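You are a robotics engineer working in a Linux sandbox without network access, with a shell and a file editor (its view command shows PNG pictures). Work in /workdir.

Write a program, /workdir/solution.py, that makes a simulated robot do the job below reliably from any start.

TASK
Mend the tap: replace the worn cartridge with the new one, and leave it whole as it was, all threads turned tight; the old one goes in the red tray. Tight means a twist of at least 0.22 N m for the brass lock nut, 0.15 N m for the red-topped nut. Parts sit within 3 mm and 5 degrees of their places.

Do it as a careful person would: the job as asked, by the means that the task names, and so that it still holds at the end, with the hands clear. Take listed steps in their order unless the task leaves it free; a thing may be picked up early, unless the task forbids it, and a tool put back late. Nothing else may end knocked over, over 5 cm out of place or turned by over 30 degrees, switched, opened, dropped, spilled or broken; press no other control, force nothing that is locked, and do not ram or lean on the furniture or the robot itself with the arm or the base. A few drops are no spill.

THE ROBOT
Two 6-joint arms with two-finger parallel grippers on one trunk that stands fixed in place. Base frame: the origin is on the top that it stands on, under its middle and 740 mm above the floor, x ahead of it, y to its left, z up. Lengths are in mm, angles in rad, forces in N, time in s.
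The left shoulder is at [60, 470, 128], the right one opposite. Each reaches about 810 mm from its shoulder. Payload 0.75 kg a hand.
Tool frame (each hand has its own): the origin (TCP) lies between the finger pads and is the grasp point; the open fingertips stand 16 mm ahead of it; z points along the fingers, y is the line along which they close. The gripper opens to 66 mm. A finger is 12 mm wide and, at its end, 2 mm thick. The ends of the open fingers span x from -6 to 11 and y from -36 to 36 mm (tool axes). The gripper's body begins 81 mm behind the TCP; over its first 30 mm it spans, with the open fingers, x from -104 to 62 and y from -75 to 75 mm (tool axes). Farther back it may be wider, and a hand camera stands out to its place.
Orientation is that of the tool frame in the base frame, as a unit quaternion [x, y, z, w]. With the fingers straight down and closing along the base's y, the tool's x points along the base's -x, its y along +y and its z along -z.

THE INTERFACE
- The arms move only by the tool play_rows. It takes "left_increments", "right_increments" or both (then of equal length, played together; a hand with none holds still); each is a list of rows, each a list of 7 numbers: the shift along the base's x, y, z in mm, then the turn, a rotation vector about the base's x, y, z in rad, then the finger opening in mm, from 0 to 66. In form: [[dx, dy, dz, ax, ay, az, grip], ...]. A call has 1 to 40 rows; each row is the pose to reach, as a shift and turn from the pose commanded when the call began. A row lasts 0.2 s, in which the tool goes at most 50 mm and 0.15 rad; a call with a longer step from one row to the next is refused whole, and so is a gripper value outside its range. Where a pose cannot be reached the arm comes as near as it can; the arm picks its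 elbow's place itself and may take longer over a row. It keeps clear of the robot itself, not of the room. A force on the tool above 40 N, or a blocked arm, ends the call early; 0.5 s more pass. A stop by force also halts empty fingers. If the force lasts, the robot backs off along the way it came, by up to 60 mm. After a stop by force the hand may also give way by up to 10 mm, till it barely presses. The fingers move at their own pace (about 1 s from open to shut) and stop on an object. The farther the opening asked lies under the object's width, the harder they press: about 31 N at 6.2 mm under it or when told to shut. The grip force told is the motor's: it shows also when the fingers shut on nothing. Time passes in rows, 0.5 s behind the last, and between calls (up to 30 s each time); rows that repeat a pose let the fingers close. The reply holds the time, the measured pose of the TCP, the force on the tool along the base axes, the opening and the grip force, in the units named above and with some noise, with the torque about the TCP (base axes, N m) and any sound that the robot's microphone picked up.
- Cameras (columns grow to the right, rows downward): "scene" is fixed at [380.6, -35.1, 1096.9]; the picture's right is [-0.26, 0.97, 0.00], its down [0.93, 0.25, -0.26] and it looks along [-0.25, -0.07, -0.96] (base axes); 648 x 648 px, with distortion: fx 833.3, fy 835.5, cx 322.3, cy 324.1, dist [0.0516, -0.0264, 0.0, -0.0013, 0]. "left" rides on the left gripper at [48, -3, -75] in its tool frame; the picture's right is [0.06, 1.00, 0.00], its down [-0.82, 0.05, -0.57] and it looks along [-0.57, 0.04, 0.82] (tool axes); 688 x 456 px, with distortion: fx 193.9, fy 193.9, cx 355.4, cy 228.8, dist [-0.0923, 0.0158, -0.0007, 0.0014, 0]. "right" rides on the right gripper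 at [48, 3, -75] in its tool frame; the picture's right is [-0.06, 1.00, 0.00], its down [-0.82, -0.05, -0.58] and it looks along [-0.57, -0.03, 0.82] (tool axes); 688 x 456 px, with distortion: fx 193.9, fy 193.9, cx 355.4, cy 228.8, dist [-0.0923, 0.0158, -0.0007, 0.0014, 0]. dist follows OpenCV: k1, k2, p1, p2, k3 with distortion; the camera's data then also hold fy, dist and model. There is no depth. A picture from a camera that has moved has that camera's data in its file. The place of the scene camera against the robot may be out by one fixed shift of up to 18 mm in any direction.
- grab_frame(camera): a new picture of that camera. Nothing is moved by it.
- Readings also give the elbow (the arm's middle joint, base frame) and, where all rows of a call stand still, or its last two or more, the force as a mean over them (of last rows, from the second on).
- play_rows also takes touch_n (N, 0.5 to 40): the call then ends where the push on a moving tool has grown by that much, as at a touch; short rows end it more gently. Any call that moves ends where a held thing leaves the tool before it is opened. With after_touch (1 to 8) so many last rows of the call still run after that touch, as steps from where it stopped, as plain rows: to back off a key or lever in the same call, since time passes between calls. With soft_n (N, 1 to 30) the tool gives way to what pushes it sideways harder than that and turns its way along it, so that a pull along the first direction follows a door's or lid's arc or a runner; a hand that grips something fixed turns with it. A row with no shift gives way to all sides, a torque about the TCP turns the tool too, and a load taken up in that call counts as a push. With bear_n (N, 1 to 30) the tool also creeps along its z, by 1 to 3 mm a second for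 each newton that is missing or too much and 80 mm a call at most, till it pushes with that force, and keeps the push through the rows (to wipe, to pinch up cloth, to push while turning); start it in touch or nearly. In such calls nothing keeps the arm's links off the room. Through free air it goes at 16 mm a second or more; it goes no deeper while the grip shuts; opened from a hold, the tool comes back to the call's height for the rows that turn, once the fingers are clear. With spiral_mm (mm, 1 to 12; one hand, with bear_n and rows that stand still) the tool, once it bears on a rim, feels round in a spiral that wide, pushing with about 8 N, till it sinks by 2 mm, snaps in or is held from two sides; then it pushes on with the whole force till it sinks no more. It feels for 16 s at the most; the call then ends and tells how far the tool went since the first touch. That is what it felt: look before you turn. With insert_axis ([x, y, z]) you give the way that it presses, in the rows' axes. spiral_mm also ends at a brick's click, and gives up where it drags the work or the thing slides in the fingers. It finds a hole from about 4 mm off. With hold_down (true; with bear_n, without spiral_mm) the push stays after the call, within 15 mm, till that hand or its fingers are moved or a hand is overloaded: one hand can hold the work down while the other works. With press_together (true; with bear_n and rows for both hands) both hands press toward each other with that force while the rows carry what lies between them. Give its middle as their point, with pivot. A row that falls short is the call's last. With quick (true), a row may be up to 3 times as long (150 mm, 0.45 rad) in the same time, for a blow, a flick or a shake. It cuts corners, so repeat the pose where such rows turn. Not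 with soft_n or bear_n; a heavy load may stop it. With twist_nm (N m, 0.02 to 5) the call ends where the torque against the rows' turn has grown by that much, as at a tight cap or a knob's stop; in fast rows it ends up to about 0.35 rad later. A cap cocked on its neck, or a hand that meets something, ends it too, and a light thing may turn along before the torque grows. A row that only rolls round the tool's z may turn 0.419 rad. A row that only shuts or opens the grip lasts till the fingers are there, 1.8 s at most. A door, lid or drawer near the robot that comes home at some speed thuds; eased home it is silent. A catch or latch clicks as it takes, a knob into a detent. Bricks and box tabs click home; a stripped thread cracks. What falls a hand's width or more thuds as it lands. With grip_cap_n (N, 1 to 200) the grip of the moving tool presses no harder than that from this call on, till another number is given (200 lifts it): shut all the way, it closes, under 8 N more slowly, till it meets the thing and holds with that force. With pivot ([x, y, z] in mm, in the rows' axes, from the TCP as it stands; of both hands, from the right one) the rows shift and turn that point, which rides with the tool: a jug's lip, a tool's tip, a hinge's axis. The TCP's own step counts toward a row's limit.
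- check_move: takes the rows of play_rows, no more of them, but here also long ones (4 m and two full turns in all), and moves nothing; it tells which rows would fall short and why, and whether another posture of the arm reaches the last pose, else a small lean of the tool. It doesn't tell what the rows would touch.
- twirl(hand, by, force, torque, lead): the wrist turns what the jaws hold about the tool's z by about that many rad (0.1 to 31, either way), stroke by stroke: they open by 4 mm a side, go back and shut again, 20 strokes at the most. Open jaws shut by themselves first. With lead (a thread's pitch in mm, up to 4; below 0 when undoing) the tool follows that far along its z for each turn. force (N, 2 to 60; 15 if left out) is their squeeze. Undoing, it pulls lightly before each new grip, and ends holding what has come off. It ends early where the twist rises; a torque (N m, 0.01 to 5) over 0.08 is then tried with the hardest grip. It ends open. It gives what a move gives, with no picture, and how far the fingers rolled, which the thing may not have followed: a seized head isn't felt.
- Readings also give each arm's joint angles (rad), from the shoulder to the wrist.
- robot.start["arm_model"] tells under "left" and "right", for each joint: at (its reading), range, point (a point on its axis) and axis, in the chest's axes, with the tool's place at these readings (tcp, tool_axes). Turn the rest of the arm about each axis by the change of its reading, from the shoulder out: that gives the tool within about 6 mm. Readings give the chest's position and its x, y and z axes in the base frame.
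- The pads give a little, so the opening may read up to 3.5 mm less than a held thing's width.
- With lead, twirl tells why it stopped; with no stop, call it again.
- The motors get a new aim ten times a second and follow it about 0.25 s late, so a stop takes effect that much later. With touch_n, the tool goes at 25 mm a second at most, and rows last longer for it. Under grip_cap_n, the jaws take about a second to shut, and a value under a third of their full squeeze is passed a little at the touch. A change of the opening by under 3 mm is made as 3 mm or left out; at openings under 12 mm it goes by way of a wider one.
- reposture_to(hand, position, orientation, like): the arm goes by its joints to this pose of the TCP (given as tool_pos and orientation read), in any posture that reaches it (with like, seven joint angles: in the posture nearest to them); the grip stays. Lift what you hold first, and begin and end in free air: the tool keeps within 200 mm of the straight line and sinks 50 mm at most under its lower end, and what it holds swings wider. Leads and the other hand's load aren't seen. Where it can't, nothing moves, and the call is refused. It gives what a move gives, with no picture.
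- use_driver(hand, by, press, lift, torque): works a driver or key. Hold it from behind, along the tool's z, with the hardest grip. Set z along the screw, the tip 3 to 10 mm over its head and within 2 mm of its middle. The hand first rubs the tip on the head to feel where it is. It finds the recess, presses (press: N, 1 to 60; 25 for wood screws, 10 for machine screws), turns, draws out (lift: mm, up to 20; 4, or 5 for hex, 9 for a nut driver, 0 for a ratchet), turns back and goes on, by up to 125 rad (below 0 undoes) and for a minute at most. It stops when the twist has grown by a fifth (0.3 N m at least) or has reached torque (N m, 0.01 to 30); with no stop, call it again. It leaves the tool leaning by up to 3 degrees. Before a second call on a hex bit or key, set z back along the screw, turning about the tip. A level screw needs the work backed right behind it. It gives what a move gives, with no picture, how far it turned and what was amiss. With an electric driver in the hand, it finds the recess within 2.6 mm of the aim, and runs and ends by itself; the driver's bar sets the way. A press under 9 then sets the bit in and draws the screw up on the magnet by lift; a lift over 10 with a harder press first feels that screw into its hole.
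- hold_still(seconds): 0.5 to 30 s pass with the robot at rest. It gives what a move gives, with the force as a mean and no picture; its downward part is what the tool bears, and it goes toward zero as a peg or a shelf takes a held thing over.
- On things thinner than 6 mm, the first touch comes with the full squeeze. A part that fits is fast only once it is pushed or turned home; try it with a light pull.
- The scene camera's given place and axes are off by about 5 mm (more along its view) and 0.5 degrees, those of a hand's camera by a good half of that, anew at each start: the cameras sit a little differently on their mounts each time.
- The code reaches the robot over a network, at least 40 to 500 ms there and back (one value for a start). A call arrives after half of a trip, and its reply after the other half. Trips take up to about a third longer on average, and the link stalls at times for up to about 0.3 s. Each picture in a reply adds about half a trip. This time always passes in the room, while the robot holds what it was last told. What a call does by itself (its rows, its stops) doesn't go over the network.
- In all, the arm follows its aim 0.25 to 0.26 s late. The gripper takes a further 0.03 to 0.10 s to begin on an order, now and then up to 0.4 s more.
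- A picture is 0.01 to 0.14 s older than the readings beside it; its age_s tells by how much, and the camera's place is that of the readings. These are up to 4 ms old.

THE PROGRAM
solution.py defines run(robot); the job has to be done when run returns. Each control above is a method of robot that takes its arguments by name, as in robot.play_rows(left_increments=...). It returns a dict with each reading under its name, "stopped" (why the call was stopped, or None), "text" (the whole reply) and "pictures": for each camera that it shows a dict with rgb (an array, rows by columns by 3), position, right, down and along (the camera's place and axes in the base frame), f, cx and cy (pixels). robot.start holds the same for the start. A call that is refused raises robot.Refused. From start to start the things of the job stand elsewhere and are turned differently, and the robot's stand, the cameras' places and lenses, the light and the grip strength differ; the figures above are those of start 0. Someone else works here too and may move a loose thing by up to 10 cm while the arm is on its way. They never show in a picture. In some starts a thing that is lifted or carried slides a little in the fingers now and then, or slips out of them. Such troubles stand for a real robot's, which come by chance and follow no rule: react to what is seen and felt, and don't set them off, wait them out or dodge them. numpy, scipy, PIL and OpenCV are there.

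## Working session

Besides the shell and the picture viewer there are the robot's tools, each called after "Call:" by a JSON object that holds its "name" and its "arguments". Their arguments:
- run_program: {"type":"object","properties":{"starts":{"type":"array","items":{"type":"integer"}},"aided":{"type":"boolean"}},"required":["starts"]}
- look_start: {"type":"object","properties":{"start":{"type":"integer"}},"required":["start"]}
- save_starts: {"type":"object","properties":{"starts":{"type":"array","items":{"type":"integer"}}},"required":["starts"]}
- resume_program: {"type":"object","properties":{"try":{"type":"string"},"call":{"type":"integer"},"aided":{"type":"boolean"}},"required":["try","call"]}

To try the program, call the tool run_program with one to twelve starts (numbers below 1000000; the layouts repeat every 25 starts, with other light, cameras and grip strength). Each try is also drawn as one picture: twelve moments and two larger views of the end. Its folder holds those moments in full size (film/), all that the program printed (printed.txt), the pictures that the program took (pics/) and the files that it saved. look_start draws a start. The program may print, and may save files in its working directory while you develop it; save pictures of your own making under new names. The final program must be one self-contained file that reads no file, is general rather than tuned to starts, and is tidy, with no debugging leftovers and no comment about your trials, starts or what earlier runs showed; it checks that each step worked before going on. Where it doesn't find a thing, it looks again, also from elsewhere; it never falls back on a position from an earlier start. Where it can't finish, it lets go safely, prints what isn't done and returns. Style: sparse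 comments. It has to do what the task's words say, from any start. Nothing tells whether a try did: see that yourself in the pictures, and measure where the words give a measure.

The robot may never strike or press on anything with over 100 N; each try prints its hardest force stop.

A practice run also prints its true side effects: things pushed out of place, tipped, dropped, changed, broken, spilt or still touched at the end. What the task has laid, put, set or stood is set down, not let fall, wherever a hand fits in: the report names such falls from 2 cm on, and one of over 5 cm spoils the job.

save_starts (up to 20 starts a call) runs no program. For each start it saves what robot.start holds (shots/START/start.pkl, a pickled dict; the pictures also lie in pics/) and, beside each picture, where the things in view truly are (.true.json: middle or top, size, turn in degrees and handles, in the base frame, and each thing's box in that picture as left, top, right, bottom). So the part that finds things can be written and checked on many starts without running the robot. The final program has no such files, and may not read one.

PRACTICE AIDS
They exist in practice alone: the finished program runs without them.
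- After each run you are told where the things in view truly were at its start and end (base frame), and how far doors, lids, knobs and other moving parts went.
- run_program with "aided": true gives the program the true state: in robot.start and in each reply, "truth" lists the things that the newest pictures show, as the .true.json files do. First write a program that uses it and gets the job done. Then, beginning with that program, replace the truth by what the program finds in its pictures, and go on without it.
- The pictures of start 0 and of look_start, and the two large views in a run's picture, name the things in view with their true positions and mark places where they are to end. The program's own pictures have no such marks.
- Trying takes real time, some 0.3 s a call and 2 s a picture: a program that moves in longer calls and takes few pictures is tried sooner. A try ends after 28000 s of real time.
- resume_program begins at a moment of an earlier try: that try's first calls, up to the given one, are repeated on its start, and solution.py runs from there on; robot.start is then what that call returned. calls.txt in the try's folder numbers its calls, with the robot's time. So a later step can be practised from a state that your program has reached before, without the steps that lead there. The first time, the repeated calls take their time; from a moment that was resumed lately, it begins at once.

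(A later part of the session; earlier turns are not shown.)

```bash
cd /workdir; cat dev/p4_arm.py dev/p5_parts.py
```

```text
def sag(q):
    """How far gravity pulls the joints past their command."""
    forearm = np.sin(q[1] + q[2])
    return np.array([0, 0.009 * forearm + 0.012 * np.sin(q[1] + 0.2), 0.011 * forearm, 0, 0, 0])


class Arm:
    """One arm, worked in the tap's frame (origin on the table under its axis).

    cal holds the tap's place and turn, the joints' reading errors and the camera's mounting error.
    """

    JOINTS = [0, 1, 3, 4, 5, 6]
    SPREAD = np.r_[30, 30, 8, 0.1, 0.005, [0.035] * 5, 3, 3, 3, [0.005] * 3]

    def __init__(self, robot, hand):
        self.robot, self.hand = robot, hand
        self.limits = np.array(robot.start['arm_model'][hand]['range'])[self.JOINTS].T
        self.expect(np.zeros(3), 0.0)
        self.read(robot.start)
        self.aim = self.felt_aim()
        self.grip = 66.0
        self.holds, self.gap = None, 0.0
        self.trim = 1.0
        s = SIDE[hand]
        self.mount = np.array([47.6, 2.9 * s, -75.1]), Rot.from_matrix(
            [[-0.06 * s, -0.8168, -0.5738], [0.9982, -0.0493 * s, -0.0343 * s], [0, -0.5749, 0.8182]]).as_matrix()

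    def expect(self, place, turn):
        """Begins a calibration from a guess of the tap's place and turn in the base frame."""
        self.prior = np.r_[place, turn, np.zeros(12)]
        self.cal = self.prior.copy()
        self.sightings = []

    def joints_at(self, p, R, guess):
        q = ik(self.hand, p, R, guess[5])
        return guess if q is None or abs(q - guess).max() > 0.1 else q

    def read(self, reply):
        h = self.hand
        told = np.array(reply[h + '_joint angles'])[self.JOINTS]
        self.q = self.joints_at(np.array(reply[h + '_tool_pos']), Rot.from_quat(reply[h + '_orientation']).as_matrix(), told)
        self.opening = reply[h + '_opening']
        self.force = np.array(reply.get(h + '_mean force', reply[h + '_ft_force']))
        self.torque = np.array(reply[h + '_ft_torque'])
        self.reply = reply

    def tool(self, q=None, cal=None):
        cal = self.cal if cal is None else cal
        p, R = fk(self.hand, (self.q if q is None else q) + cal[4:10])
        back = rz(-cal[3])
        return back @ (p - cal[:3]), back @ R

    def place(self):
        return self.tool()[0]

    def ahead(self):
        """The yaw at which the hand faces the way the robot does."""
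        return -self.cal[3]

    def yaw(self, R=None):
        R = self.tool()[1] if R is None else R
        return self.ahead() + wrap(heading(R) - self.ahead())

    def eye(self, cal=None):
        cal = self.cal if cal is None else cal
        return self.mount[0] + cal[10:13], rotm(cal[13:]) @ self.mount[1]

    def camera(self, q, cal=None):
        (p, R), (e, E) = self.tool(q, cal), self.eye(cal)
        return p + R @ e, R @ E

    def from_base(self, p):
        return (np.asarray(p, float) - self.cal[:3]) @ rz(self.cal[3])

    def to_base(self, p):
        return rz(self.cal[3]) @ p + self.cal[:3]

    def solve(self, p, R):
        q = ik(self.hand, self.to_base(p), rz(self.cal[3]) @ R)
        return None if q is None else q - self.cal[4:10]

    def can_take(self, p, R):
        q = self.solve(p, R)
        return q is not None and bool(np.all((q > self.limits[0] + 0.12) & (q < self.limits[1] - 0.12)))

    def ceiling(self, p):
        """The greatest height that the downward hand reaches over p."""
        out, foot = self.from_base(shoulder(self.hand)), p[:2]
        spare = WRIST_REACH ** 2 - ((foot - out[:2]) ** 2).sum()
        return out[2] - TOOL_LENGTH + np.sqrt(max(spare, 0))

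    def within_reach(self, p):
        """p, or the nearest place at its height that the downward hand reaches."""
        out = self.from_base(shoulder(self.hand))
        most = np.sqrt((WRIST_REACH - 1) ** 2 - (p[2] + TOOL_LENGTH - out[2]) ** 2)
        away = (p - out)[:2]
        return np.r_[out[:2] + away * min(1, most / np.linalg.norm(away)), p[2]]

    def felt_aim(self):
        """The joints' command as the motors' effort shows it."""
        _, _, axes, points = chain(self.hand, self.q)
        effort = np.r_[np.cross(axes[:3], points[3] - points[:3]) @ self.force / 1000, axes[3:] @ self.torque]
        return self.q - sag(self.q) - effort / STIFFNESS

    def led(self, path):
        """Commands for a path of joint angles, each ahead by the lag that friction will cause."""
        lead = np.clip(self.aim + sag(self.q) - self.q, *LAG)
        last, aims = self.q.copy(), []
        for q in path:
            moves = abs(q - last) > 4e-4
            lead = np.where(moves, np.where(q > last, LAG[1], LAG[0]), lead)
            last = np.where(moves, q, last)
            aims.append(q - sag(q) + lead)
        return aims

    def send(self, aims, grip=None, rest=2, free=False, **options):
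        """Plays joint commands. In free air the motors' effort corrects the running account of the command."""
        self.grip = self.grip if grip is None else grip
        p0, R0 = fk(self.hand, self.aim)
        poses = [fk(self.hand, aim) for aim in aims + aims[-1:] * rest]
        rows = [[float(v) for v in (*(p - p0), *rotv(R @ R0.T), self.grip)] for p, R in poses]
        self.read(self.robot.play_rows(**{self.hand + '_increments': rows}, **options))
        trust = 1.0 if self.reply['stopped'] else 0.5 * free
        self.aim = aims[-1] + trust * (self.felt_aim() - aims[-1])
        if self.holds and self.opening < self.gap - 4:
            slipped, self.holds = self.holds, None
            raise Slipped('the %s slipped in the fingers' % slipped.name)
        return self.reply['stopped']

    def play(self, path, grip=None, rest=2, **options):
        return self.send(self.led(path), grip, rest, **options)

    def fingers(self, grip):
        self.send([self.aim], grip, rest=1)

    def slack(self):
        """Takes the load off the joints where they stand."""
        self.send([self.q - sag(self.q) + LAG.mean(0)], rest=1)

    def release(self, grip):
        self.slack()
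        self.holds = None
        self.fingers(grip)

    def roll(self, by, **options):
        """Turns the hand about its axis, anticlockwise as seen from above."""
        by *= -SIDE[self.hand]
        n = int(np.ceil(abs(by) / 0.38))
        start = np.r_[self.aim[:5], self.q[5] + LAG[int(by > 0), 5]]
        return self.send([start + np.r_[0, 0, 0, 0, 0, by * (k + 1) / n] for k in range(n)], rest=1, **options)

    def bear(self, q, force):
        """Presses straight down with this force from the posture q."""
        effort = -force * jacobian(self.hand, q)[2] / 1000
        aim = q - sag(q) + effort / STIFFNESS + np.where(abs(effort) > 0.3, np.where(effort > 0, LAG[1], LAG[0]), 0)
        self.send([(self.aim + aim) / 2, aim])

    def line(self, p, R, speed, ease=True):
        p0, R0 = self.tool()
        swing = self.yaw(R) - self.yaw()
        lean = rotv(R @ (rz(swing) @ R0).T)
        n = max(np.linalg.norm(p - p0) / (0.2 * speed), (abs(swing) + np.linalg.norm(lean)) / 0.125) * (1.5 if ease else 1)
        t = np.linspace(0, 1, int(n) + 2)[1:]
        path = [self.solve(p0 + (p - p0) * s, rotm(lean * s) @ rz(swing * s) @ R0) for s in (t * t * (3 - 2 * t) if ease else t)]
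        if any(q is None for q in path):
            raise Trouble('a pose is out of reach of the %s arm' % self.hand)
        return path

    def move(self, p, R=None, speed=170.0, grip=None, tol=None, free=True):
        """Straight move; with tol, nudges until the tool is that near."""
        p, R = np.asarray(p, float), self.tool()[1] if R is None else R
        path = self.line(p, R, speed)
        for k in range(0, len(path), 36):
            if self.play(path[k:k + 36], grip, free=free):
                raise Trouble('the %s arm was stopped: %s' % (self.hand, self.reply['stopped']))
        if tol:
            self.settle(p, R, tol)

    def settle(self, p, R, tol):
        goal = self.solve(p, R)
        for _ in range(3):
            now, Rn = self.tool()
            if np.linalg.norm((now - p) * [1, 1, 0.7]) < tol and np.linalg.norm(rotv(Rn @ R.T)) < 0.015 * tol:
                break
            self.play([self.q + (goal - self.q) * 0.5, goal], free=True)

    def lower(self, p, R, step, steer=True):
        """Goes down to p in steps; False if something holds the tool back. Steering trims the hand's drift to the shoulder."""
        top = self.place()[2]
        out = (p - self.from_base(shoulder(self.hand)))[:2]
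        out /= np.linalg.norm(out)
        for z in np.linspace(top, p[2], int(np.ceil(max(top - p[2] - 1, 0) / step)) + 1)[1:]:
            self.play(self.line(np.r_[p[:2] + self.trim * out, z], R, 30, ease=False), rest=1)
            lag = self.place()[2] - z
            if self.reply['stopped'] or lag > 6 or lag > 3 and self.force[2] > 6.5:
                return False
            self.trim = np.clip(self.trim + 0.35 * steer * (p - self.place())[:2] @ out, -2.5, 3.5)
        return True

    def look(self):
        view = View(self.robot.grab_frame(camera=self.hand)['pictures'][self.hand])
        R = view.pose[1] @ self.mount[1].T
        view.q = self.joints_at(view.pose[0] - R @ self.mount[0], R, self.q)
        view.opening = self.opening
        view.pose = self.camera(view.q)
        return view

    def misfit(self, cal):
        out = [(cal - self.prior) / self.SPREAD]
        for view, of_fingers, P, uv, n in self.sightings:
            pose = self.eye(cal) if of_fingers else self.camera(view.q, cal)
            out.append(((view.project(P, pose) - uv) * n).sum(1) / (0.6 if of_fingers else 0.4))
        return np.concatenate(out)

    def refit(self):
        self.cal = least_squares(self.misfit, self.cal, loss='soft_l1', x_scale=self.SPREAD, max_nfev=15).x

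    def sight_fingers(self, view):
        """Adds the fingertips in a picture to the calibration."""
        P, T, finger = finger_outline(view.opening)
        uv = view.project(P, self.eye())
        t = view.project(P + 0.05 * T, self.eye()) - uv
        n = np.c_[-t[:, 1], t[:, 0]] * finger[:, None]
        n /= np.linalg.norm(n, axis=1)[:, None]
        dark = -view.rgb.mean(2)
        for s in (1, -1):
            uv[finger == s] += best_shift(view, uv[finger == s], n[finger == s], 22, dark)
        found, uv = find_edges(view, uv, n, 3, finger_step)
        self.sightings.append((view, True, P[found], uv[found], n[found]))
        self.refit()

    def sight_tap(self, view):
        """Adds the plate's outline and the red nut's rim in a picture to the calibration; False if they don't fit."""
        outlines = [(plate_outline(), plate_step, view.rgb[..., 0]), (ring(*RED_RIM), red_step, view.rgb[..., 0] - view.rgb[..., 1])]
        known, before = len(self.sightings), self.cal
        for search, reach in ((25, 6), (6, 4), (0, 2)):
            del self.sightings[known:]
            for (P, out), step, signal in outlines:
                uv, n = normals(view, self.camera(view.q), P, out)
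                if search:
                    uv += best_shift(view, uv, n, search, signal)
                found, uv = find_edges(view, uv, n, reach, step)
                self.sightings.append((view, False, P[found], uv[found], n[found]))
            self.refit()
        view.pose = self.camera(view.q)
        if sum((abs(((view.project(P) - uv) * n).sum(1)) < 0.7).sum() for _, _, P, uv, n in self.sightings[known:]) > 35:
            return True
        del self.sightings[known:]
        self.cal = before
        return False


class Thread:
    """run: the turn from the first bite to the seat; stiffness: N m a rad once seated; tight and aim: twists."""

    def __init__(self, run, rise, stiffness, tight, aim):
        self.run, self.rise, self.stiffness, self.tight, self.aim = run, rise, stiffness, tight, aim


class Part:
    """A part of the tap, and where it was last seen or left.

    seat is the height of its foot on the tap and entry that at which it begins to engage;
    hang is the TCP's height over its foot in a grip, and width the fingers' gap on it.
    """

    def __init__(self, name, shape, marks, radius, seat, entry, hang, width, thread=None, period=None):
        self.name, self.shape, self.marks, self.radius = name, shape, marks, radius
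        self.seat, self.entry, self.hang, self.width, self.thread, self.period = seat, entry, hang, width, thread, period
        self.opening = min(width + 16, 66)
        self.clear = STEM_TOP if seat + shape.height != STEM_TOP else entry
        self.turns = np.arange(-4, 4) * period / 8 if period else (0.0,)
        self.at, self.turn = seat * UP, 0.0
        self.axis, self.home_turn = np.zeros(3), 0.0
        self.on_tap = True
        self.held = None

    def hanging(self):
        return -self.held[0][2]

    def column(self):
        return [*self.at[:2], self.radius, self.at[2] + self.shape.height]


def tap_parts():
    """The red nut, handle, dome, lock nut, worn cartridge and new cartridge."""
    def band(radius, z):
        return ring(radius, z, 12)[0]

    stem = ('brass', np.array([[0, 0, z] for z in (42, 46, 56, 68, 80.0)]))
    cartridge = Shape([(0, 0), (15.75, 0), (15.9, 29.5), (10.65, 29.51), (10.65, 38.5), (6.65, 38.51), (6.65, 48.7),
                       (3.78, 48.71), (3.78, 88), (0, 88)])
    handle = Shape([(0, 0), (15.3, 0), (17.6, 23.2), (14.2, 28), (4.35, 28), (4.35, 20)], (2, 3, 4),
                   (17, [(4, 17.5), (4.001, 21.5), (5.8, 25.2), (5.8, 27.9), (4, 28.8), (0, 29.1)]))
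    return (
        Part('red-topped nut', Shape([(0, 0), (12, 0), (12, 12.9), (8, 15.5), (0, 16.5)], (2,)),
             [('red', band(8, 14.5))], 12, 152, STEM_TOP, 21.8, 23.5, Thread(18.9, 2.4, 0.74, 0.15, 0.22)),
        Part('cross handle', handle, [('other', band(10, 28)), ('brass', ring(25, 18, 4)[0])],
             29, 124, STEM_TOP, 27.5, 33.1, period=np.pi / 2),
        Part('dome cover', Shape([(0, 0), (28, 0), (28.2, 18), (26.5, 36.7), (23.3, 39.2), (12.25, 41.8), (12.25, 30)], (3, 5)),
             [('brass', np.vstack([band(23, 38), band(24, 8)])), ('other', band(25, 36))], 28, 79, 111, 29.4, 56),
        Part('lock nut', Shape([(0, 0), (23.5, 0), (23.5, 28.9), (11.95, 28.9), (11.95, 20)], (2, 3)),
             [('brass', band(20, 29))], 23.5, 81, 93, 28, 46.5, Thread(19.1, 4.4, 2.6, 0.22, 0.36)),
        Part('worn cartridge', cartridge, [('brass', band(11, 20)), stem], 16, 76, 92, 39, 30.5),
        Part('new cartridge', cartridge, [('blue', band(11, 15)), stem], 16, 76, 92, 39, 30.5))


def clearance(p, yaw, opening, columns, load=None):
    """The least gap between the downward hand at p and upright columns (x, y, radius, top)."""
    half = opening / 2
    boxes = [[-12, 12, half + 12, -20], [-15, 15, half + 23, -2], [-18, 18, half + 35, 18], [-24, 24, 76, 40],
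             [-65, -40, 12, 65], [-32, 32, 76, 72], [0, 115, 27, 81]]
    if load:
        boxes.append([-load.radius, load.radius, load.radius, -load.hanging()])
    back, front, side, bottom = np.array(boxes, float).T[:, :, None]
    x, y = ((columns[:, :2] - p[:2]) @ rz(yaw)[:2, :2]).T
    beside = np.hypot(np.maximum(0, np.maximum(back - x, x - front)), np.maximum(0, abs(y) - side)) - columns[:, 2]
    return np.maximum(beside, p[2] + bottom - columns[:, 3]).min()
```

```bash
cd /workdir; cat dev/p3_edges.py dev/p3b_shapes.py dev/p3c_search.py
```

```text
def ring(radius, z, n=32):
    a = np.arange(n) * 2 * np.pi / n
    out = np.c_[np.cos(a), np.sin(a), 0 * a]
    return out * radius + z * UP, out


def plate_outline():
    ends = [([s * PLATE[0], y, PLATE[2]], [s, 0, 0]) for s in (-1, 1) for y in np.arange(-58, 59, 4.0) if abs(y) > 13]
    sides = [([x, s * PLATE[1], PLATE[2]], [0, s, 0]) for s in (-1, 1) for x in np.arange(-44, 45, 3.0) if abs(x) > 16]
    return tuple(np.array(part, float) for part in zip(*(ends + sides)))


def finger_outline(opening):
    """Points and directions of the fingertips' silhouette in the tool frame, and the finger of each."""
    tip, heel = np.array([9.34, opening / 2 - 0.03, 16.56]), np.array([-2.51, opening / 2 + 1.02, 19.49])
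    back, face = np.array([0.169, 0.546, -1]), np.array([-0.168, 0, -1])
    one = [(tip + back * t, -back) for t in np.arange(4, 17, 2.0)]
    one += [(tip + (heel - tip) * t, heel - tip) for t in (0.3, 0.45, 0.6, 0.75)]
    one += [(heel + face * t, face) for t in np.arange(4, 25, 2.5)]
    P, T = (np.array(part) for part in zip(*one))
    return np.vstack([P, P * [1, -1, 1]]), np.vstack([T, T * [1, -1, 1]]), np.repeat([1, -1], len(P))


def normals(view, pose, P, out):
    """Pixels of points on a level outline, and the outline's outward normals in the picture."""
    uv = view.project(P, pose)
    t = view.project(P + 0.2 * np.cross(UP, out), pose) - uv
    n = np.c_[t[:, 1], -t[:, 0]]
    n /= np.linalg.norm(n, axis=1)[:, None] + 1e-9
    return uv, n * np.sign((n * (view.project(P + 0.2 * out, pose) - uv)).sum(1))[:, None]


def blueness(c):
    return (c[..., 2] - c[..., 0]) / (c[..., 2] + c[..., 0] + 1)


def plate_step(c, inner, outer):
    ok = (blueness(outer) > blueness(inner) + 0.07) & (abs(blueness(inner)) < 0.14) & (inner[..., 0] > outer[..., 0] + 20)
    return c[..., 0], ok & (outer[..., 2] > 0.35 * inner[..., 2])


def red_step(c, inner, outer):
    return c[..., 0] - c[..., 1], (inner[..., 0] > 1.8 * inner[..., 1]) & (outer[..., 0] < 1.6 * outer[..., 1] + 20)


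def finger_step(c, inner, outer):
    return -c.mean(-1), (outer.min(-1) > inner.max(-1) + 20) & (np.ptp(inner, axis=-1) < 25)


def find_edges(view, uv, n, reach, step, least=6.0):
    """Strongest fall of step's signal along each normal: which were found, and their pixels."""
    s = np.arange(-reach - 3, reach + 3.01, 0.25)
    c = view.sample(uv[:, None] + n[:, None] * s[:, None])
    signal, ok = step(c, np.roll(c, 10, 1), np.roll(c, -10, 1))
    g = -4 * ndi.gaussian_filter1d(signal, 3, axis=1, order=1)
    peak = ok & (g >= np.roll(g, 1, 1)) & (g > np.roll(g, -1, 1)) & (abs(s) <= reach) & (g > least)
    k, r = np.clip(np.argmax(np.where(peak, g, -1), 1), 1, len(s) - 2), np.arange(len(uv))
    shift = s[k] + 0.125 * (g[r, k - 1] - g[r, k + 1]) / np.minimum(g[r, k - 1] - 2 * g[r, k] + g[r, k + 1], -1e-6)
    return peak[r, k] & view.inside(uv, 6), uv + n * np.clip(shift, -reach - 1, reach + 1)[:, None]


def best_shift(view, uv, n, reach, signal):
    """The whole-pixel shift that puts an outline on the clearest fall of signal."""
    g = np.arange(-reach, reach + 1)
    shifts = np.stack(np.meshgrid(g, g), -1).reshape(-1, 1, 2)
    fall = view.sample(uv + shifts - 2 * n, signal) - view.sample(uv + shifts + 2 * n, signal)
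    return shifts[np.clip(fall, -40, 40).sum(1).argmax(), 0]


def lathe(profile, creases=(), n=48):
    """Edge elements of a turned solid: point, direction, the normals either side, and whether it always shows."""
    profile = np.array(profile, float)
    a = np.arange(n) * 2 * np.pi / n

    def spin(r, z, lag=0.0):
        return np.c_[r * np.cos(a + lag), r * np.sin(a + lag), z + 0 * a]

    runs = np.diff(profile, axis=0)
    faces = runs[:, ::-1] * [1, -1] / np.linalg.norm(runs, axis=1)[:, None]
    rows = []
    for k, (run, face) in enumerate(zip(runs, faces)):
        if k:
            thin = max(1, round(14 / profile[k, 0]))
            rows.append(np.c_[spin(*profile[k]), spin(1, 0, np.pi / 2), spin(*faces[k - 1]), spin(*face), [k in creases] * n][::thin])
        count = int(np.linalg.norm(run) / 2.2) if face[0] > 0.1 else 0
        for t in (np.arange(count) + 0.5) / max(count, 1):
            rows.append(np.c_[spin(*(profile[k] + t * run)), spin(*run), spin(*face, -np.pi / n), spin(*face, np.pi / n), 0 * a])
    return np.vstack(rows)


class Shape:
    """A turned part in its own frame: origin in the middle of its foot, z along its axis."""

    def __init__(self, profile, creases=(), knob=None):
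        self.profile = np.array(profile, float)
        self.height = self.profile[:, 1].max()
        self.elements = lathe(profile, creases)
        for k in range(4 if knob else 0):
            turn = rz(k * np.pi / 2) @ ry(np.pi / 2)
            e = lathe(knob[1], n=24)
            e[:, :12] = (e[:, :12].reshape(-1, 4, 3) @ turn.T).reshape(-1, 12)
            e[:, 2] += knob[0]
            self.elements = np.vstack([self.elements, e])

    def shows(self, P, eye):
        """Which points the part itself does not hide."""
        ray = (eye - P) / np.linalg.norm(eye - P, axis=1)[:, None]
        X = P[:, None] + ray[:, None] * np.arange(1.0, 60, 2.0)[:, None]
        wall = self.profile[1:-1]
        radius = np.interp(X[..., 2], wall[:, 1] + 1e-3 * np.arange(len(wall)), wall[:, 0], 0, 0)
        return ~(np.hypot(X[..., 0], X[..., 1]) < radius - 0.3).any(1)

    def outline(self, eye):
        """Points and directions of the edges seen from eye."""
        e = self.elements
        a, b = (((eye - e[:, :3]) * e[:, k:k + 3]).sum(1) > 0 for k in (6, 9))
        e = e[(a != b) | (a & (e[:, 12] > 0))]
        e = e[self.shows(e[:, :3], eye)]
        return e[:, :3], e[:, 3:6]


def colour_edges(view, uv, n, reach):
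    """The clearest change of colour along each normal: which were found, and their pixels."""
    s = np.arange(-reach - 1, reach + 1.01, 0.25)
    c = view.sample(uv[:, None] + n[:, None] * s[:, None], view.tint)
    g = np.linalg.norm(np.gradient(c, 0.25, axis=1), axis=2)
    g = ndi.gaussian_filter1d(g, 2, axis=1, mode='nearest')
    peak = (g >= np.roll(g, 1, 1)) & (g > np.roll(g, -1, 1)) & (abs(s) <= reach) & (g > 3.5)
    k = np.clip(np.where(peak, g / (1 + (s / reach) ** 2), -1).argmax(1), 1, len(s) - 2)
    r = np.arange(len(uv))
    shift = s[k] + 0.125 * (g[r, k - 1] - g[r, k + 1]) / np.minimum(g[r, k - 1] - 2 * g[r, k] + g[r, k + 1], -1e-6)
    return peak[r, k] & view.inside(uv, 4), uv + n * np.clip(shift, -reach, reach)[:, None]


def traced(view, shape, p, R):
    """A posed shape's visible edges: points in its own frame, their pixels and normals."""
    P, T = shape.outline((view.pose[0] - p) @ R)
    uv = view.project(P @ R.T + p)
    t = view.project((P + 0.02 * T) @ R.T + p) - uv
    return P, uv, t[:, ::-1] * [1, -1] / (np.linalg.norm(t, axis=1)[:, None] + 1e-9)


def fit_shape(view, shape, p, R, spread, reaches=(4, 2.5, 1.5)):
    """Refines a pose on the picture's edges; spread is how far its shift and turn may be out.

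    Returns the pose and the share of the outline that lies on an edge; knobs count more, as they tell the turn.
    """
    x, spread = np.zeros(6), np.asarray(spread, float)

    def posed(x):
        return p + x[:3], rotm(x[3:]) @ R

    def gaps(x):
        q, Q = posed(x)
        return ((view.project(P @ Q.T + q) - uv) * n).sum(1)

    for reach in reaches:
        P, uv, n = traced(view, shape, *posed(x))
        found, uv = colour_edges(view, uv, n, reach)
        J = np.array([(gaps(x + d) - gaps(x)) * 100 for d in np.diag(spread) / 100]).T
        for _ in range(6):
            e = gaps(x)
            w = found / (1 + (e / (0.25 * reach)) ** 2)
            x -= spread * np.linalg.solve((J.T * w) @ J + np.eye(6), (J.T * w) @ e + x / spread)
    on_knob = np.hypot(P[:, 0], P[:, 1]) > shape.profile[:, 0].max() + 1
    return *posed(x), float(np.average(found & (abs(gaps(x)) < 0.8), weights=1 + 4 * on_knob))


def lattice(middle, half, step):
    """A square of level points round middle."""
    g = np.arange(-half, half + 1e-6, step)
    return np.stack(np.meshgrid(g, g, [0.0], indexing='ij'), -1)[:, :, 0] + middle


def corners(x, y, z):
    return np.array([[a * x, b * y, z] for a in (1, -1) for b in (1, -1)], float)


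def likeness(view, marks, places, R):
    """How well the coloured marks of a thing standing at each place agree with the picture, from 0 to 1."""
    shares = [view.shows(colour, places[:, None] + P @ R.T).mean(1) for colour, P in marks]
    return np.prod(np.array(shares) + 0.01, 0) ** (1 / len(marks))


def guesses(view, marks, places, turns=(0.0,), apart=25.0, most=3, bias=0.0):
    """The likeliest places and turns for a thing with these marks, best first, each with its likeness."""
    places = places.reshape(-1, 3)
    colour, P = marks[0]
    places = places[view.shows(colour, places[:, None] + P[::3]).mean(1) > 0.3]
    scores = np.array([likeness(view, marks, places, rz(turn)) * (1 - bias * abs(turn)) for turn in turns])
    found = []
    while len(found) < most and scores.size and scores.max() > 0.3:
        k, best = np.unravel_index(scores.argmax(), scores.shape)
        near = np.linalg.norm(places - places[best], axis=1) < apart
        weight = np.maximum(scores - 0.93 * scores.max(), 0) * near
        weight /= weight.sum()
        turn = turns[k] + weight.sum(1) @ np.clip(wrap(np.array(turns) - turns[k]), -0.3, 0.3)
        found.append((weight.sum(0) @ places, turn, scores.max()))
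        scores[:, near] = 0
    return found


def widest(mask, places):
    """The middle and radius of the largest disc in a mask over a lattice."""
    room = ndi.distance_transform_edt(np.pad(mask, 1))[1:-1, 1:-1] * CELL
    best = np.unravel_index(room.argmax(), room.shape)
    near = np.linalg.norm(places - places[best], axis=2) < 30
    return places[near & (room >= room.max() - 3)].mean(0), room.max()


TAP_MARKS = [
    ('brass', ring(19, 103, 12)[0]),
    ('white', np.vstack([corners(44, 59, 13.5), corners(44, 35, 13.5), corners(22, 59, 13.5)])),
    ('table', np.vstack([corners(59, 58, 4), corners(59, 35, 4), corners(44, 74, 4), corners(25, 74, 4)])),
    ('thing', np.vstack([corners(44, 59, 13.5), [[0, -76, 2], [0, 76, 2]]])),
    ('thing', np.array([[65, 0, 50], [80, 0, 52], [95, 0, 52], [108, 0, 47], [115, 0, 35.0]]))]
RED_MARK = ('red', ring(5, 166, 6)[0])


def spot_tap(view, middle, half, marks=()):
    """The tap's place and turn in the view's frame, or None."""
    found = guesses(view, [*marks, *TAP_MARKS], lattice(middle, half, 4), np.arange(-24, 24) * np.pi / 24, 60, 1, 0.06)
    return found[0][:2] if found and found[0][2] > 0.65 else None
```

```bash
cd /workdir; cat dev/p6_bench.py
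```

```text
class Bench:
    """What is known of the table top, and how the hands get about on it."""

    def __init__(self, robot):
        self.robot = robot
        self.arms = [Arm(robot, hand) for hand in SIDE]
        self.main, self.busy = self.arms[0], None
        self.parts = tap_parts()
        self.red, self.handle, self.dome, self.lock, self.worn, self.new = self.parts
        self.new.on_tap, self.new.at = False, None
        self.tray = None
        self.cells = lattice(np.zeros(3), 480, CELL)
        self.bare = np.zeros(self.cells.shape[:2], bool)

    def columns(self, arm, but=None):
        """Everything that stands on the table, as (x, y, radius, top)."""
        robot = [(0, 0, 50, 45), (0, 0, 42, 110)] + [(-0.27 * rise, 0, 20, 160 + rise) for rise in range(0, 300, 50)]
        robot += [(*shoulder(hand)[:2], *size) for hand in SIDE for size in ((115, 25), (80, 230))]
        out = [[*np.mean([a.from_base((x, y, 0))[:2] for a in self.arms], 0), radius, top] for x, y, radius, top in robot]
        out += [[0, 0, 22, 92], [0, 76, 14, 6], [0, -76, 14, 6]] + [[x, 0, 12, 62] for x in range(30, 120, 17)]
        out += [[x, y, 36, 14] for x, y, _ in corners(22, 37, 0)]
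        out += [part.column() for part in self.parts if part.at is not None and part is not but and part is not arm.holds]
        return np.array(out + ([] if self.tray is None else [[*self.tray[:2], 90, 30]]), float)

    def yaws(self, arm, p, opening, options=None, but=None):
        """Yaws for the hand at p and its clearance at each, -inf out of reach; things right under it don't count."""
        columns = self.columns(arm, but)
        columns = columns[np.linalg.norm(columns[:, :2] - p[:2], axis=1) > 35]
        options = arm.ahead() + np.arange(-21, 22) / 10 if options is None else np.asarray(options)
        able = [abs(yaw - arm.ahead()) < 2.15 and arm.can_take(p, down(yaw)) for yaw in options]
        return options, np.where(able, [clearance(p, yaw, opening, columns) for yaw in options], -np.inf)

    def best_yaw(self, arm, p, opening, wish=None, options=None, but=None):
        options, gaps = self.yaws(arm, p, opening, options, but)
        if gaps.max() == -np.inf:
            raise Trouble('a place is out of reach of the %s arm' % arm.hand)
        return options[np.argmax(np.minimum(gaps, 22) - 5 * abs(options - (arm.ahead() if wish is None else wish)))]

    def arc(self, arm, p, opening):
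        """The range of yaw through which the hand can turn at p."""
        options, gaps = self.yaws(arm, p, opening)
        for room in (18, 14, 10, 7):
            runs, _ = ndi.label(gaps >= min(room, gaps.max() - 10))
            free = options[runs == np.bincount(runs)[1:].argmax() + 1]
            if np.ptp(free) > 1.45:
                break
        middle = np.clip(arm.ahead(), min(free[0] + 1.6, free.mean()), max(free[-1] - 1.6, free.mean()))
        return max(free[0], middle - 1.6), min(free[-1], middle + 1.6)

    def travel(self, arm, p, yaw, grip=None):
        """Up, across by a clear way and down to p."""
        if self.busy not in (None, arm):
            self.park(self.busy)
        self.busy = arm
        start, first, columns = arm.place(), arm.yaw(), self.columns(arm)
        low = max(start[2], p[2], 102 + (arm.holds.hanging() if arm.holds else 20))
        home = arm.from_base(shoulder(arm.hand)) - (start + p) / 2
        detours = [0 * UP, rz(arm.ahead()) @ [90, 0, 0], home * [90, 90, 0] / np.linalg.norm(home)]
        best = -np.inf, None
        for detour in detours:
            for level in np.arange(low, max(low + 1, 250), 15):
                way = [start, (start + p) / 2 + detour, p] if detour.any() else [start, p]
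                way = np.array([[*w[:2], min(level, arm.ceiling(w))] for w in way])
                along = np.linspace(0, len(way) - 1, 25)
                path = np.array([np.interp(along, range(len(way)), c) for c in way.T]).T
                gap = min(clearance(w, a, 66, columns, arm.holds) for w, a in zip(path, np.linspace(first, yaw, 25)))
                if min(gap, 9) > best[0] + 0.5:
                    best = min(gap, 9), way
        way = best[1]
        if way[0][2] > start[2] + 2:
            arm.move(way[0], down(first))
        for w, a in zip(way[1:], np.linspace(first, yaw, len(way))[1:]):
            arm.move(w, down(a), grip=grip)
        if way[-1][2] > p[2] + 2:
            arm.move(p, down(yaw))

    def park(self, arm):
        self.busy = None
        self.travel(arm, arm.from_base(shoulder(arm.hand) + [240, 30 * SIDE[arm.hand], 130]), arm.ahead())
        self.busy = None

    def look_from(self, arm, p, yaw, grip=None):
        p = arm.within_reach(p)
        self.travel(arm, p, self.best_yaw(arm, p, 66, yaw), grip)
        return arm.look()

    def find_tap(self):
        """A rough place and turn of the tap in the base frame, with the arms out of the way."""
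        for arm in self.arms:
            arm.move(shoulder(arm.hand) + [240, 30 * SIDE[arm.hand], 170], down(0))
        middle = np.array([100.0, 0, 0])
        found = spot_tap(View(self.robot.grab_frame(camera='scene')['pictures']['scene']), middle, 400, [RED_MARK])
        for arm, x, y in [(arm, x, y) for arm in self.arms for x, y in ((150, 60), (150, 200), (280, 120))]:
            if not found:
                arm.move([x, -y * SIDE[arm.hand], 290], down(0))
                found = spot_tap(arm.look(), middle, 400)
                arm.move(shoulder(arm.hand) + [240, 30 * SIDE[arm.hand], 170], down(0))
        if not found:
            raise Trouble('the tap was not found')
        return found

    def calibrate(self, arm):
        """Measures the arm against the tap from several sides; returns the pictures."""
        side, views = SIDE[arm.hand], []

        def vantage(forward, outward, z, yaw):
            p = rz(arm.ahead()) @ [forward, -side * outward, z]
            return self.look_from(arm, p, arm.ahead() + side * yaw, 66)

        for pose in ((40, 60, 270, 0), (40, 30, 250, 0.5), (80, 110, 260, 0), (20, 0, 240, 0)):
            view = vantage(*pose)
            found = spot_tap(view, np.zeros(3), 140)
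            if found:
                arm.expect(arm.to_base(found[0]) * [1, 1, 0], wrap(arm.cal[3] + found[1]))
                arm.sight_fingers(view)
                if arm.sight_tap(view):
                    views.append(view)
                    break
        else:
            raise Trouble('the %s hand did not find the tap' % arm.hand)
        poses = [(-10, 180, 230, 0.2), (130, 160, 220, 0), (70, 0, 230, 0), (0, 0, 212, 1.4), (0, 0, 202, -0.9)]
        for pose in poses if arm.ceiling(np.zeros(3)) > 210 else poses[:-1]:
            views.append(vantage(*pose))
            arm.sight_fingers(views[-1])
            arm.sight_tap(views[-1])
        if len(arm.sightings) < len(views) + 2 * 3:
            raise Trouble('the %s hand saw too little of the tap' % arm.hand)
        for view in views:
            view.pose = arm.camera(view.q)
        return views

    def survey(self):
        place, turn = self.find_tap()
        for arm in self.arms:
            arm.expect(place, turn)
        views = [view for arm in sorted(self.arms, key=lambda arm: arm.ceiling(np.zeros(3))) for view in self.calibrate(arm)]
        for view in views:
            self.bare |= view.shows('table', self.cells)
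        turns = [self.handle.turn for view in views[-3:] if self.see_on_tap(view, self.handle, self.handle.seat)]
        self.handle.home_turn = np.median(turns or [0.0])
        self.see_tray(views)
        self.see(views, self.new)
        if self.tray is None:
            self.search(self.see_tray, 'red tray')
        self.main = max(self.arms, key=lambda arm: (
            min(arm.ceiling(np.zeros(3)), 250), np.linalg.norm(arm.from_base(shoulder(arm.hand)) - self.tray)))

    def see_tray(self, views):
        found = [widest(ndi.binary_fill_holes(view.shows('red', self.cells + 15 * UP)), self.cells) for view in views]
        found = [(middle, radius) for middle, radius in found if 45 < radius < 110]
        if found:
            self.tray = max(found, key=lambda f: -abs(f[1] - 75))[0] + 4 * UP
        return bool(found)

    def see(self, views, part, middle=np.zeros(3), half=450):
        """Looks for a part that stands on the table round middle, and notes where it is."""
        marks = part.marks + [('table' if part is self.red else 'ground', ring(part.radius + 9, 0, 12)[0])]
        others = np.array([other.at for other in self.parts if other is not part and other.at is not None] + [0 * UP])
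        best = 0.42
        for view in views:
            for p, turn, like in guesses(view, marks, lattice(middle, half, 1.5 if half < 50 else 4), part.turns):
                spread = [4, 4, 0.3, 1e-3, 1e-3, 0.15 if part.period else 1e-3]
                p, R, share = fit_shape(view, part.shape, p, rz(turn), spread, (7, 5, 3, 1.5))
                if share * like ** 0.5 > best and np.linalg.norm((others - p)[:, :2], axis=1).min() > 25:
                    best, part.at, part.on_tap = share * like ** 0.5, p, False
                    part.turn += wrap(heading(R) - part.turn, part.period) if part.period else 0
        return best > 0.42

    def see_on_tap(self, view, part, highest):
        """Looks for a part on the tap's axis, from its seat up to this height, and notes where it is."""
        spread = [1.2, 1.2, 2, 1e-3, 1e-3, 0.1 if part.period else 1e-3]
        fits = [fit_shape(view, part.shape, part.axis + z * UP, rz(turn), spread)
                for z in np.arange(part.seat, max(highest, part.seat) + 1, 4) for turn in part.turns]
        likes = [likeness(view, part.marks, p[None], R)[0] for p, R, _ in fits]
        like, (p, R, share) = max(zip(likes, fits), key=lambda f: f[1][2] * min(f[0], 0.7) ** 0.5)
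        log('   on tap', part.name, p.round(1), 'yaw %.2f share %.2f like %.2f' % (heading(R), share, like))
        if share * like ** 0.5 < 0.39:
            return False
        part.at, part.turn, part.on_tap = p, heading(R), True
        return True

    def search(self, spot, name):
        """Looks round with both hands until spot finds the thing in a picture."""
        for arm in sorted(self.arms, key=lambda arm: arm is not self.busy):
            side = SIDE[arm.hand]
            for x, y, yaw in ((170, 170, 0), (60, 190, 0.4), (260, 60, 0), (250, 280, 0), (-20, 260, 0), (200, 0, 1.2)):
                p = arm.from_base([x, -side * y, 220])
                if spot([self.look_from(arm, p, arm.ahead() + side * yaw, None if arm.holds else 66)]):
                    return
            if arm.holds:
                break
        raise Trouble('the %s was not found' % name)

    def free_spot(self, part, arms):
        """Bare table near the tap that all these arms reach, with room for the hand.

        The strip that both arms reach is spared for passing parts from one to the other.
        """
        room = ndi.distance_transform_edt(self.bare)[::2, ::2].ravel() * CELL
        cells = self.cells[::2, ::2].reshape(-1, 3)
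        columns = self.columns(arms[0], part)
        gap = (np.linalg.norm(cells[:, None, :2] - columns[:, :2], axis=2) - columns[:, 2]).min(1)
        far = {arm: np.linalg.norm((cells - arm.from_base(shoulder(arm.hand)))[:, :2], axis=1) for arm in self.arms}
        cost = np.linalg.norm(cells, axis=1) + 4 * np.maximum(70 - room, 0) + 4 * np.maximum(70 - gap, 0)
        cost += 2 * sum(np.clip(610 - far[arm], 0, 60) for arm in self.arms if arm not in arms)
        reached = np.all([(far[arm] > 220) & (far[arm] < 545) for arm in arms], 0)
        for margin in (18, 8):
            fit = np.flatnonzero(reached & (np.minimum(room + 6, gap) > part.radius + margin))
            for k in fit[np.argsort(cost[fit])][:150]:
                if all(self.yaws(arm, cells[k] + part.hang * UP, part.opening, but=part)[1].max() > margin for arm in arms):
                    return cells[k]
        raise Trouble('no room on the table for the %s' % part.name)
```

```bash
cd /workdir; cat dev/p7_job.py
```

```text
class Job(Bench):
    """The handling of the parts. A held part's pose is kept in the frame of the hand at yaw 0."""

    def grip(self, arm, part):
        arm.fingers(0)
        if abs(arm.opening - part.width) > 4:
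            raise Lost('the fingers did not close on the %s' % part.name)
        arm.holds, arm.gap = part, arm.opening
        hang = arm.place()[2] - part.at[2]
        part.held = -hang * UP, rz(part.turn - arm.yaw())

    def see_in_hand(self, arm, view, part):
        """Measures how the part sits between the fingers."""
        pose, (e, E) = view.pose, arm.eye()
        view.pose = down(0) @ e, down(0) @ E
        spread, best = [3, 1, 2, 2e-3, 2e-3, 0.05 if part.period else 1e-3], 0.45
        foot, R = part.held
        for shift in [(0, 0, 0)] + [(x, 0, z) for z in (-5, 0, -10) for x in (0, 5, -5)]:
            p, Q, share = fit_shape(view, part.shape, foot + shift, R, spread, (6, 4, 2.5, 1.5))
            if share > best:
                best, part.held = share, (p, Q)
            if best > 0.6:
                break
        view.pose = pose

    def holding_at(self, part, foot, yaw):
        """The tool's place that has the held part's foot at this point."""
        return foot - rz(yaw) @ part.held[0]

    def grip_yaws(self, part):
        return part.turn + part.period * (np.arange(-4, 4) + 0.5) if part.period else None

    def pick(self, arm, part):
        """Takes a part from the table."""
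        def aim():
            p = part.at + part.hang * UP
            wish = arm.ahead() + (part.turn - part.home_turn if part in (self.handle, self.dome) else 0)
            return p, self.best_yaw(arm, p, part.opening, wish, self.grip_yaws(part), part)

        for _ in range(3):
            p, yaw = aim()
            self.travel(arm, np.r_[p[:2], 122], yaw, part.opening)
            view = [arm.look()]
            if not (self.see(view, part, part.at, 20) or self.see(view, part, part.at, 150)):
                raise Lost('the %s is not where it was' % part.name)
            if np.linalg.norm((part.at - p)[:2]) < 12:
                break
            if arm.ceiling(part.at) < 130:
                return False
        p, yaw = aim()
        arm.move(np.r_[p[:2], max(part.shape.height + 24, p[2] + 16)], down(yaw), tol=1.2)
        if not arm.lower(p, down(yaw), 18):
            raise Lost('the fingers met something over the %s' % part.name)
        self.grip(arm, part)
        return True

    def take_off(self, arm, part):
        """Takes a part off the tap and lifts it clear."""
        z = part.at[2] + part.hang
        self.travel(arm, min(z + 25, 192) * UP, self.best_yaw(arm, z * UP, part.opening), part.opening)
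        if not self.see_on_tap(arm.look(), part, part.at[2]):
            raise Lost('the %s was not seen on the tap' % part.name)
        if part.held is None:
            part.axis = np.r_[np.clip(part.at[:2], -2.5, 2.5), 0]
        part.at = part.axis + (z - part.hang) * UP
        yaw = self.best_yaw(arm, z * UP, part.opening, options=self.grip_yaws(part))
        arm.move(part.axis + arm.place()[2] * UP, down(yaw), tol=1.2)
        if not arm.lower(part.axis + z * UP, down(yaw), 9):
            raise Lost('the fingers met something over the %s' % part.name)
        self.grip(arm, part)
        if part.thread:
            self.unscrew(arm, part)
        elif not self.comes_loose(arm, part):
            raise Lost('the %s did not come loose' % part.name)
        arm.move(part.axis + (part.clear + part.hang + 12) * UP, down(arm.yaw()), 60, free=False)
        part.on_tap, part.at = False, None

    def comes_loose(self, arm, part):
        start, R = arm.tool()
        for rise in (8,) if part.thread else (8, 16):
            arm.play(arm.line(start + rise * UP, R, 25))
            risen = arm.place()[2] - start[2]
            if risen > rise - 3.5 or risen > rise / 2 and arm.force[2] > -8:
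                return True
        return False

    def regrip(self, arm, part, yaw):
        """Lets go of a nut on its thread and takes it again at another yaw."""
        arm.release(part.opening - 2)
        arm.roll(yaw - arm.yaw(), free=True)
        arm.settle(part.axis + (part.seat + part.hang + 0.5) * UP, down(yaw), 1.3)
        self.grip(arm, part)

    def unscrew(self, arm, part):
        low, high = self.arc(arm, arm.place(), part.opening)
        turned = 0.0
        for _ in range(80):
            before = arm.yaw()
            arm.roll(max(high - before, 0.05))
            turned += arm.yaw() - before
            if turned > part.thread.run + 2:
                hang = arm.place()[2] - part.seat - part.thread.rise
                if self.comes_loose(arm, part):
                    part.held = -hang * UP, np.eye(3)
                    return
            if turned > 2.5 * part.thread.run:
                break
            self.regrip(arm, part, low)
        raise Trouble('the %s does not come off its thread' % part.name)

    def screw_on(self, arm, part):
        """Runs a nut down in long strokes, then draws it tight in short steps.

        The twist is the wrist's torque less that of free running. A hand that strays has begun to slip round the nut.
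        """
        thread = part.thread
        low, high = self.arc(arm, arm.place(), part.opening)
        turned, idle, twists, strayed = 0.0, [0.15], [0.0, 0.0], False
        arm.bear(arm.q, 4)
        for _ in range(150):
            if strayed or arm.yaw() - low < 0.1:
                self.regrip(arm, part, high)
                arm.bear(arm.q, 3)
            before = arm.yaw()
            if turned < thread.run - 1.2 and twists[-1] < 0.12:
                arm.roll(-min(before - low, thread.run - 1 - turned), twist_nm=0.25)
            else:
                step = np.clip((thread.aim + 0.04 - twists[-1]) / thread.stiffness, 0.04, 0.2)
                arm.send([arm.aim + np.r_[0, 0, 0, 0, 0, SIDE[arm.hand] * step]], rest=1)
            turned += before - arm.yaw()
            twists.append(arm.torque[2] - np.median(idle))
            if twists[-1] < 0.08:
                idle.append(arm.torque[2])
            strayed = np.linalg.norm((arm.place() - part.axis)[:2]) > 3.2
            second, first = sorted(twists)[-2:]
            tight = (first + second) / 2 > thread.tight + 0.04
            if second >= thread.aim or tight and strayed or turned > 1.6 * thread.run or sum(np.array(twists) > thread.tight) > 8:
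                break
        arm.release(part.opening)
        log('   tight', part.name, 'turned %.2f idle %.2f' % (turned, np.median(idle)), np.round(twists[-9:], 2))
        if not tight or turned < 0.7 * thread.run:
            raise Lost('the %s did not run down and come tight' % part.name)

    def press_home(self, arm, part):
        """Pushes the dome down with the fingertips until it snaps in."""
        top = part.seat + part.shape.height + 19
        arm.move(part.axis + (top + 7) * UP, speed=60)
        arm.fingers(31)
        p, R = part.axis + (top + 7) * UP, down(arm.yaw())
        arm.settle(p, R, 1.0)
        arm.lower(p - 16 * UP, R, 4, False)
        q, snapped = arm.q, False
        for force in (14, 19, 23, 27, 31):
            arm.bear(q, force)
            snapped = 'snap' in arm.reply['text'] or 'click' in arm.reply['text']
            if snapped or arm.reply['stopped']:
                break
        arm.slack()
        return snapped

    def put_on(self, arm, part):
        """Brings the held part down into its place on the tap."""
        rest = part.seat + (part.thread.rise if part.thread else 0)
        wish = part.home_turn - heading(part.held[1]) if part in (self.handle, self.dome) else arm.ahead()
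        options = wish + part.period * np.arange(-4, 5) if part.period else None
        yaw = self.best_yaw(arm, (part.seat + part.hang) * UP, part.opening, wish, options)
        clear = max(part.entry + 24, part.clear + 12)
        self.travel(arm, self.holding_at(part, part.axis + clear * UP, yaw), yaw)
        for offset in ((0, 0), (0, 0), (2, 0), (-2, 0), (0, 2), (0, -2), (3, 3), (-3, -3), (3, -3), (-3, 3)):
            self.see_in_hand(arm, arm.look(), part)
            if part.period:
                yaw += wrap(part.home_turn - heading(part.held[1]) - yaw, part.period)
            p, R = self.holding_at(part, part.axis + np.r_[offset, 0], yaw), down(yaw)
            arm.settle(np.r_[p[:2], arm.place()[2]], R, 2)
            stages = [(part.entry + 20, 14, True), (part.entry + 2, 4.5, True),
                      (max(part.entry - 7, rest + 3), 4.5, False), (rest + 3, 10, False), (rest - 6, 4, False)]
            all(arm.lower(p + z * UP, R, step, steer) for z, step, steer in stages)
            if arm.place()[2] - p[2] < rest + 3:
                part.on_tap, part.at = True, part.seat * UP
                return
            arm.move(np.r_[p[:2], max(p[2] + part.entry, arm.place()[2]) + 14], R, 40)
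        raise Trouble('the %s does not go into its place' % part.name)

    def set_down(self, arm, part, spot, yaw):
        p, R = self.holding_at(part, spot, yaw), down(yaw)
        self.travel(arm, p + 16 * UP, yaw)
        if arm.lower(p - 14 * UP, R, 4):
            raise Lost('the %s met no support' % part.name)
        arm.slack()
        part.at = arm.place() + rz(yaw) @ part.held[0]
        part.turn = yaw + heading(part.held[1])
        arm.release(part.opening)
        arm.move(np.r_[arm.place()[:2], 122], R, 120)
        if not self.see([arm.look()], part, part.at, 20):
            raise Lost('the %s does not stand where it was set down' % part.name)

    def set_aside(self, arm, part, arms):
        """Stands the held part on a patch of table that has just been seen to be bare."""
        for _ in range(5):
            spot = self.free_spot(part, arms)
            yaw = self.best_yaw(arm, spot + part.hang * UP, part.opening)
            view = self.look_from(arm, spot + rz(yaw) @ [35, 0, 175], yaw)
            self.see_in_hand(arm, view, part)
            patch = np.linalg.norm(self.cells - spot, axis=2) < 29
            if view.shows('table', self.cells[patch]).mean() > 0.93:
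                return self.set_down(arm, part, spot, yaw)
            self.bare[patch] = False
            if part is not self.new and not self.new.on_tap:
                self.see([view], self.new, spot, 200)
        raise Trouble('no room on the table for the %s' % part.name)

    def fetch(self, part, arms):
        """Has one of these arms take the part and returns it; else brings the part within their reach."""
        if part.at is None:
            self.search(lambda views: self.see(views, part), part.name)
        order = sorted(self.arms, key=lambda arm: (arm not in arms, arm is not self.main))
        able = [arm for arm in order if arm.ceiling(part.at) > (195 if part.on_tap else 140)]
        if not able:
            raise Trouble('the %s is out of reach' % part.name)
        arm = able[0]
        if part.on_tap:
            self.take_off(arm, part)
        elif not self.pick(arm, part):
            return None
        if arm in arms:
            return arm
        self.set_aside(arm, part, [arm, arms[0]])
        return None

    def strip(self, part):
        if part.on_tap:
            self.set_aside(self.fetch(part, [self.main]), part, [self.main])
        return True

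    def scrap(self, part):
        arms = [arm for arm in self.arms if arm.ceiling(self.tray) > 130]
        if not arms:
            raise Trouble('the tray is out of reach')
        arm = self.fetch(part, arms)
        if not arm:
            return False
        for _ in range(3):
            expected = self.tray
            view = self.look_from(arm, self.tray + rz(arm.ahead()) @ [45, 0, 170], arm.ahead())
            if not self.see_tray([view]):
                self.search(self.see_tray, 'red tray')
            if np.linalg.norm(self.tray - expected) < 25:
                break
        if arm.ceiling(self.tray) < 100:
            self.set_aside(arm, part, self.arms)
            return False
        self.see_in_hand(arm, view, part)
        self.set_down(arm, part, self.tray, self.best_yaw(arm, self.tray + part.hang * UP, part.opening))
        return True

    def fit(self, part):
        arms = [arm for arm in self.arms if arm is self.main or part is self.new and arm.ceiling(np.zeros(3)) > 195]
        arm = self.fetch(part, arms)
        if not arm:
            return False
        self.put_on(arm, part)
        if part.thread:
            self.screw_on(arm, part)
        else:
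            arm.release(part.opening)
        if part is self.dome and not any(self.press_home(arm, part) for _ in range(2)):
            print('the dome cover was pressed down, but no snap was heard')
        arm.move(np.r_[arm.place()[:2], 192], speed=100)
        if not self.see_on_tap(arm.look(), part, part.seat + 4) or part.at[2] > part.seat + 2.4:
            raise Lost('the %s does not sit in its place' % part.name)
        return True

    def rise(self, arm):
        p = arm.place()
        arm.move(np.r_[p[:2], max(p[2], min(195, arm.ceiling(p)))], speed=100)

    def save_caught(self, arm, part):
        """Sets down a cartridge that the fingers have caught again by its neck or stem."""
        arm.slack()
        arm.fingers(0)
        if arm.opening < 4:
            return False
        arm.holds, arm.gap = part, arm.opening
        part.held = -np.interp(arm.opening, [7, 13, 21, 30], [82, 60, 50, 43]) * UP, np.eye(3)
        part.on_tap, part.at = False, None
        self.rise(arm)
        self.set_aside(arm, part, [arm])
        return True

    def recover(self, part, why):
        """Lets go after a mishap and finds the part again."""
        arm = self.busy
        if isinstance(why, Slipped) and part in (self.worn, self.new) and self.save_caught(arm, part):
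            return
        arm.release(part.opening)
        self.rise(arm)
        near = arm.place() * [1, 1, 0]
        part.on_tap, part.at = False, None
        if arm.ceiling(0 * UP) > 195 and self.see_on_tap(self.look_from(arm, 195 * UP, arm.ahead(), 66), part, part.seat + 8):
            return
        if not self.see([self.look_from(arm, near + 200 * UP, arm.ahead(), 66)], part, near, 200):
            self.search(lambda views: self.see(views, part), part.name)

    def carry_out(self, step, part):
        mishap = None
        for _ in range(9):
            try:
                if mishap:
                    self.recover(part, mishap)
                    mishap = None
                if step(part):
                    return
            except Lost as why:
                print(why)
                mishap = why
        raise Trouble('the %s could not be handled' % part.name)

    def steps(self):
        cover = [self.red, self.handle, self.dome, self.lock]
        return ([(self.strip, part) for part in cover] + [(self.scrap, self.worn)]
                + [(self.fit, part) for part in [self.new] + cover[::-1]])
```

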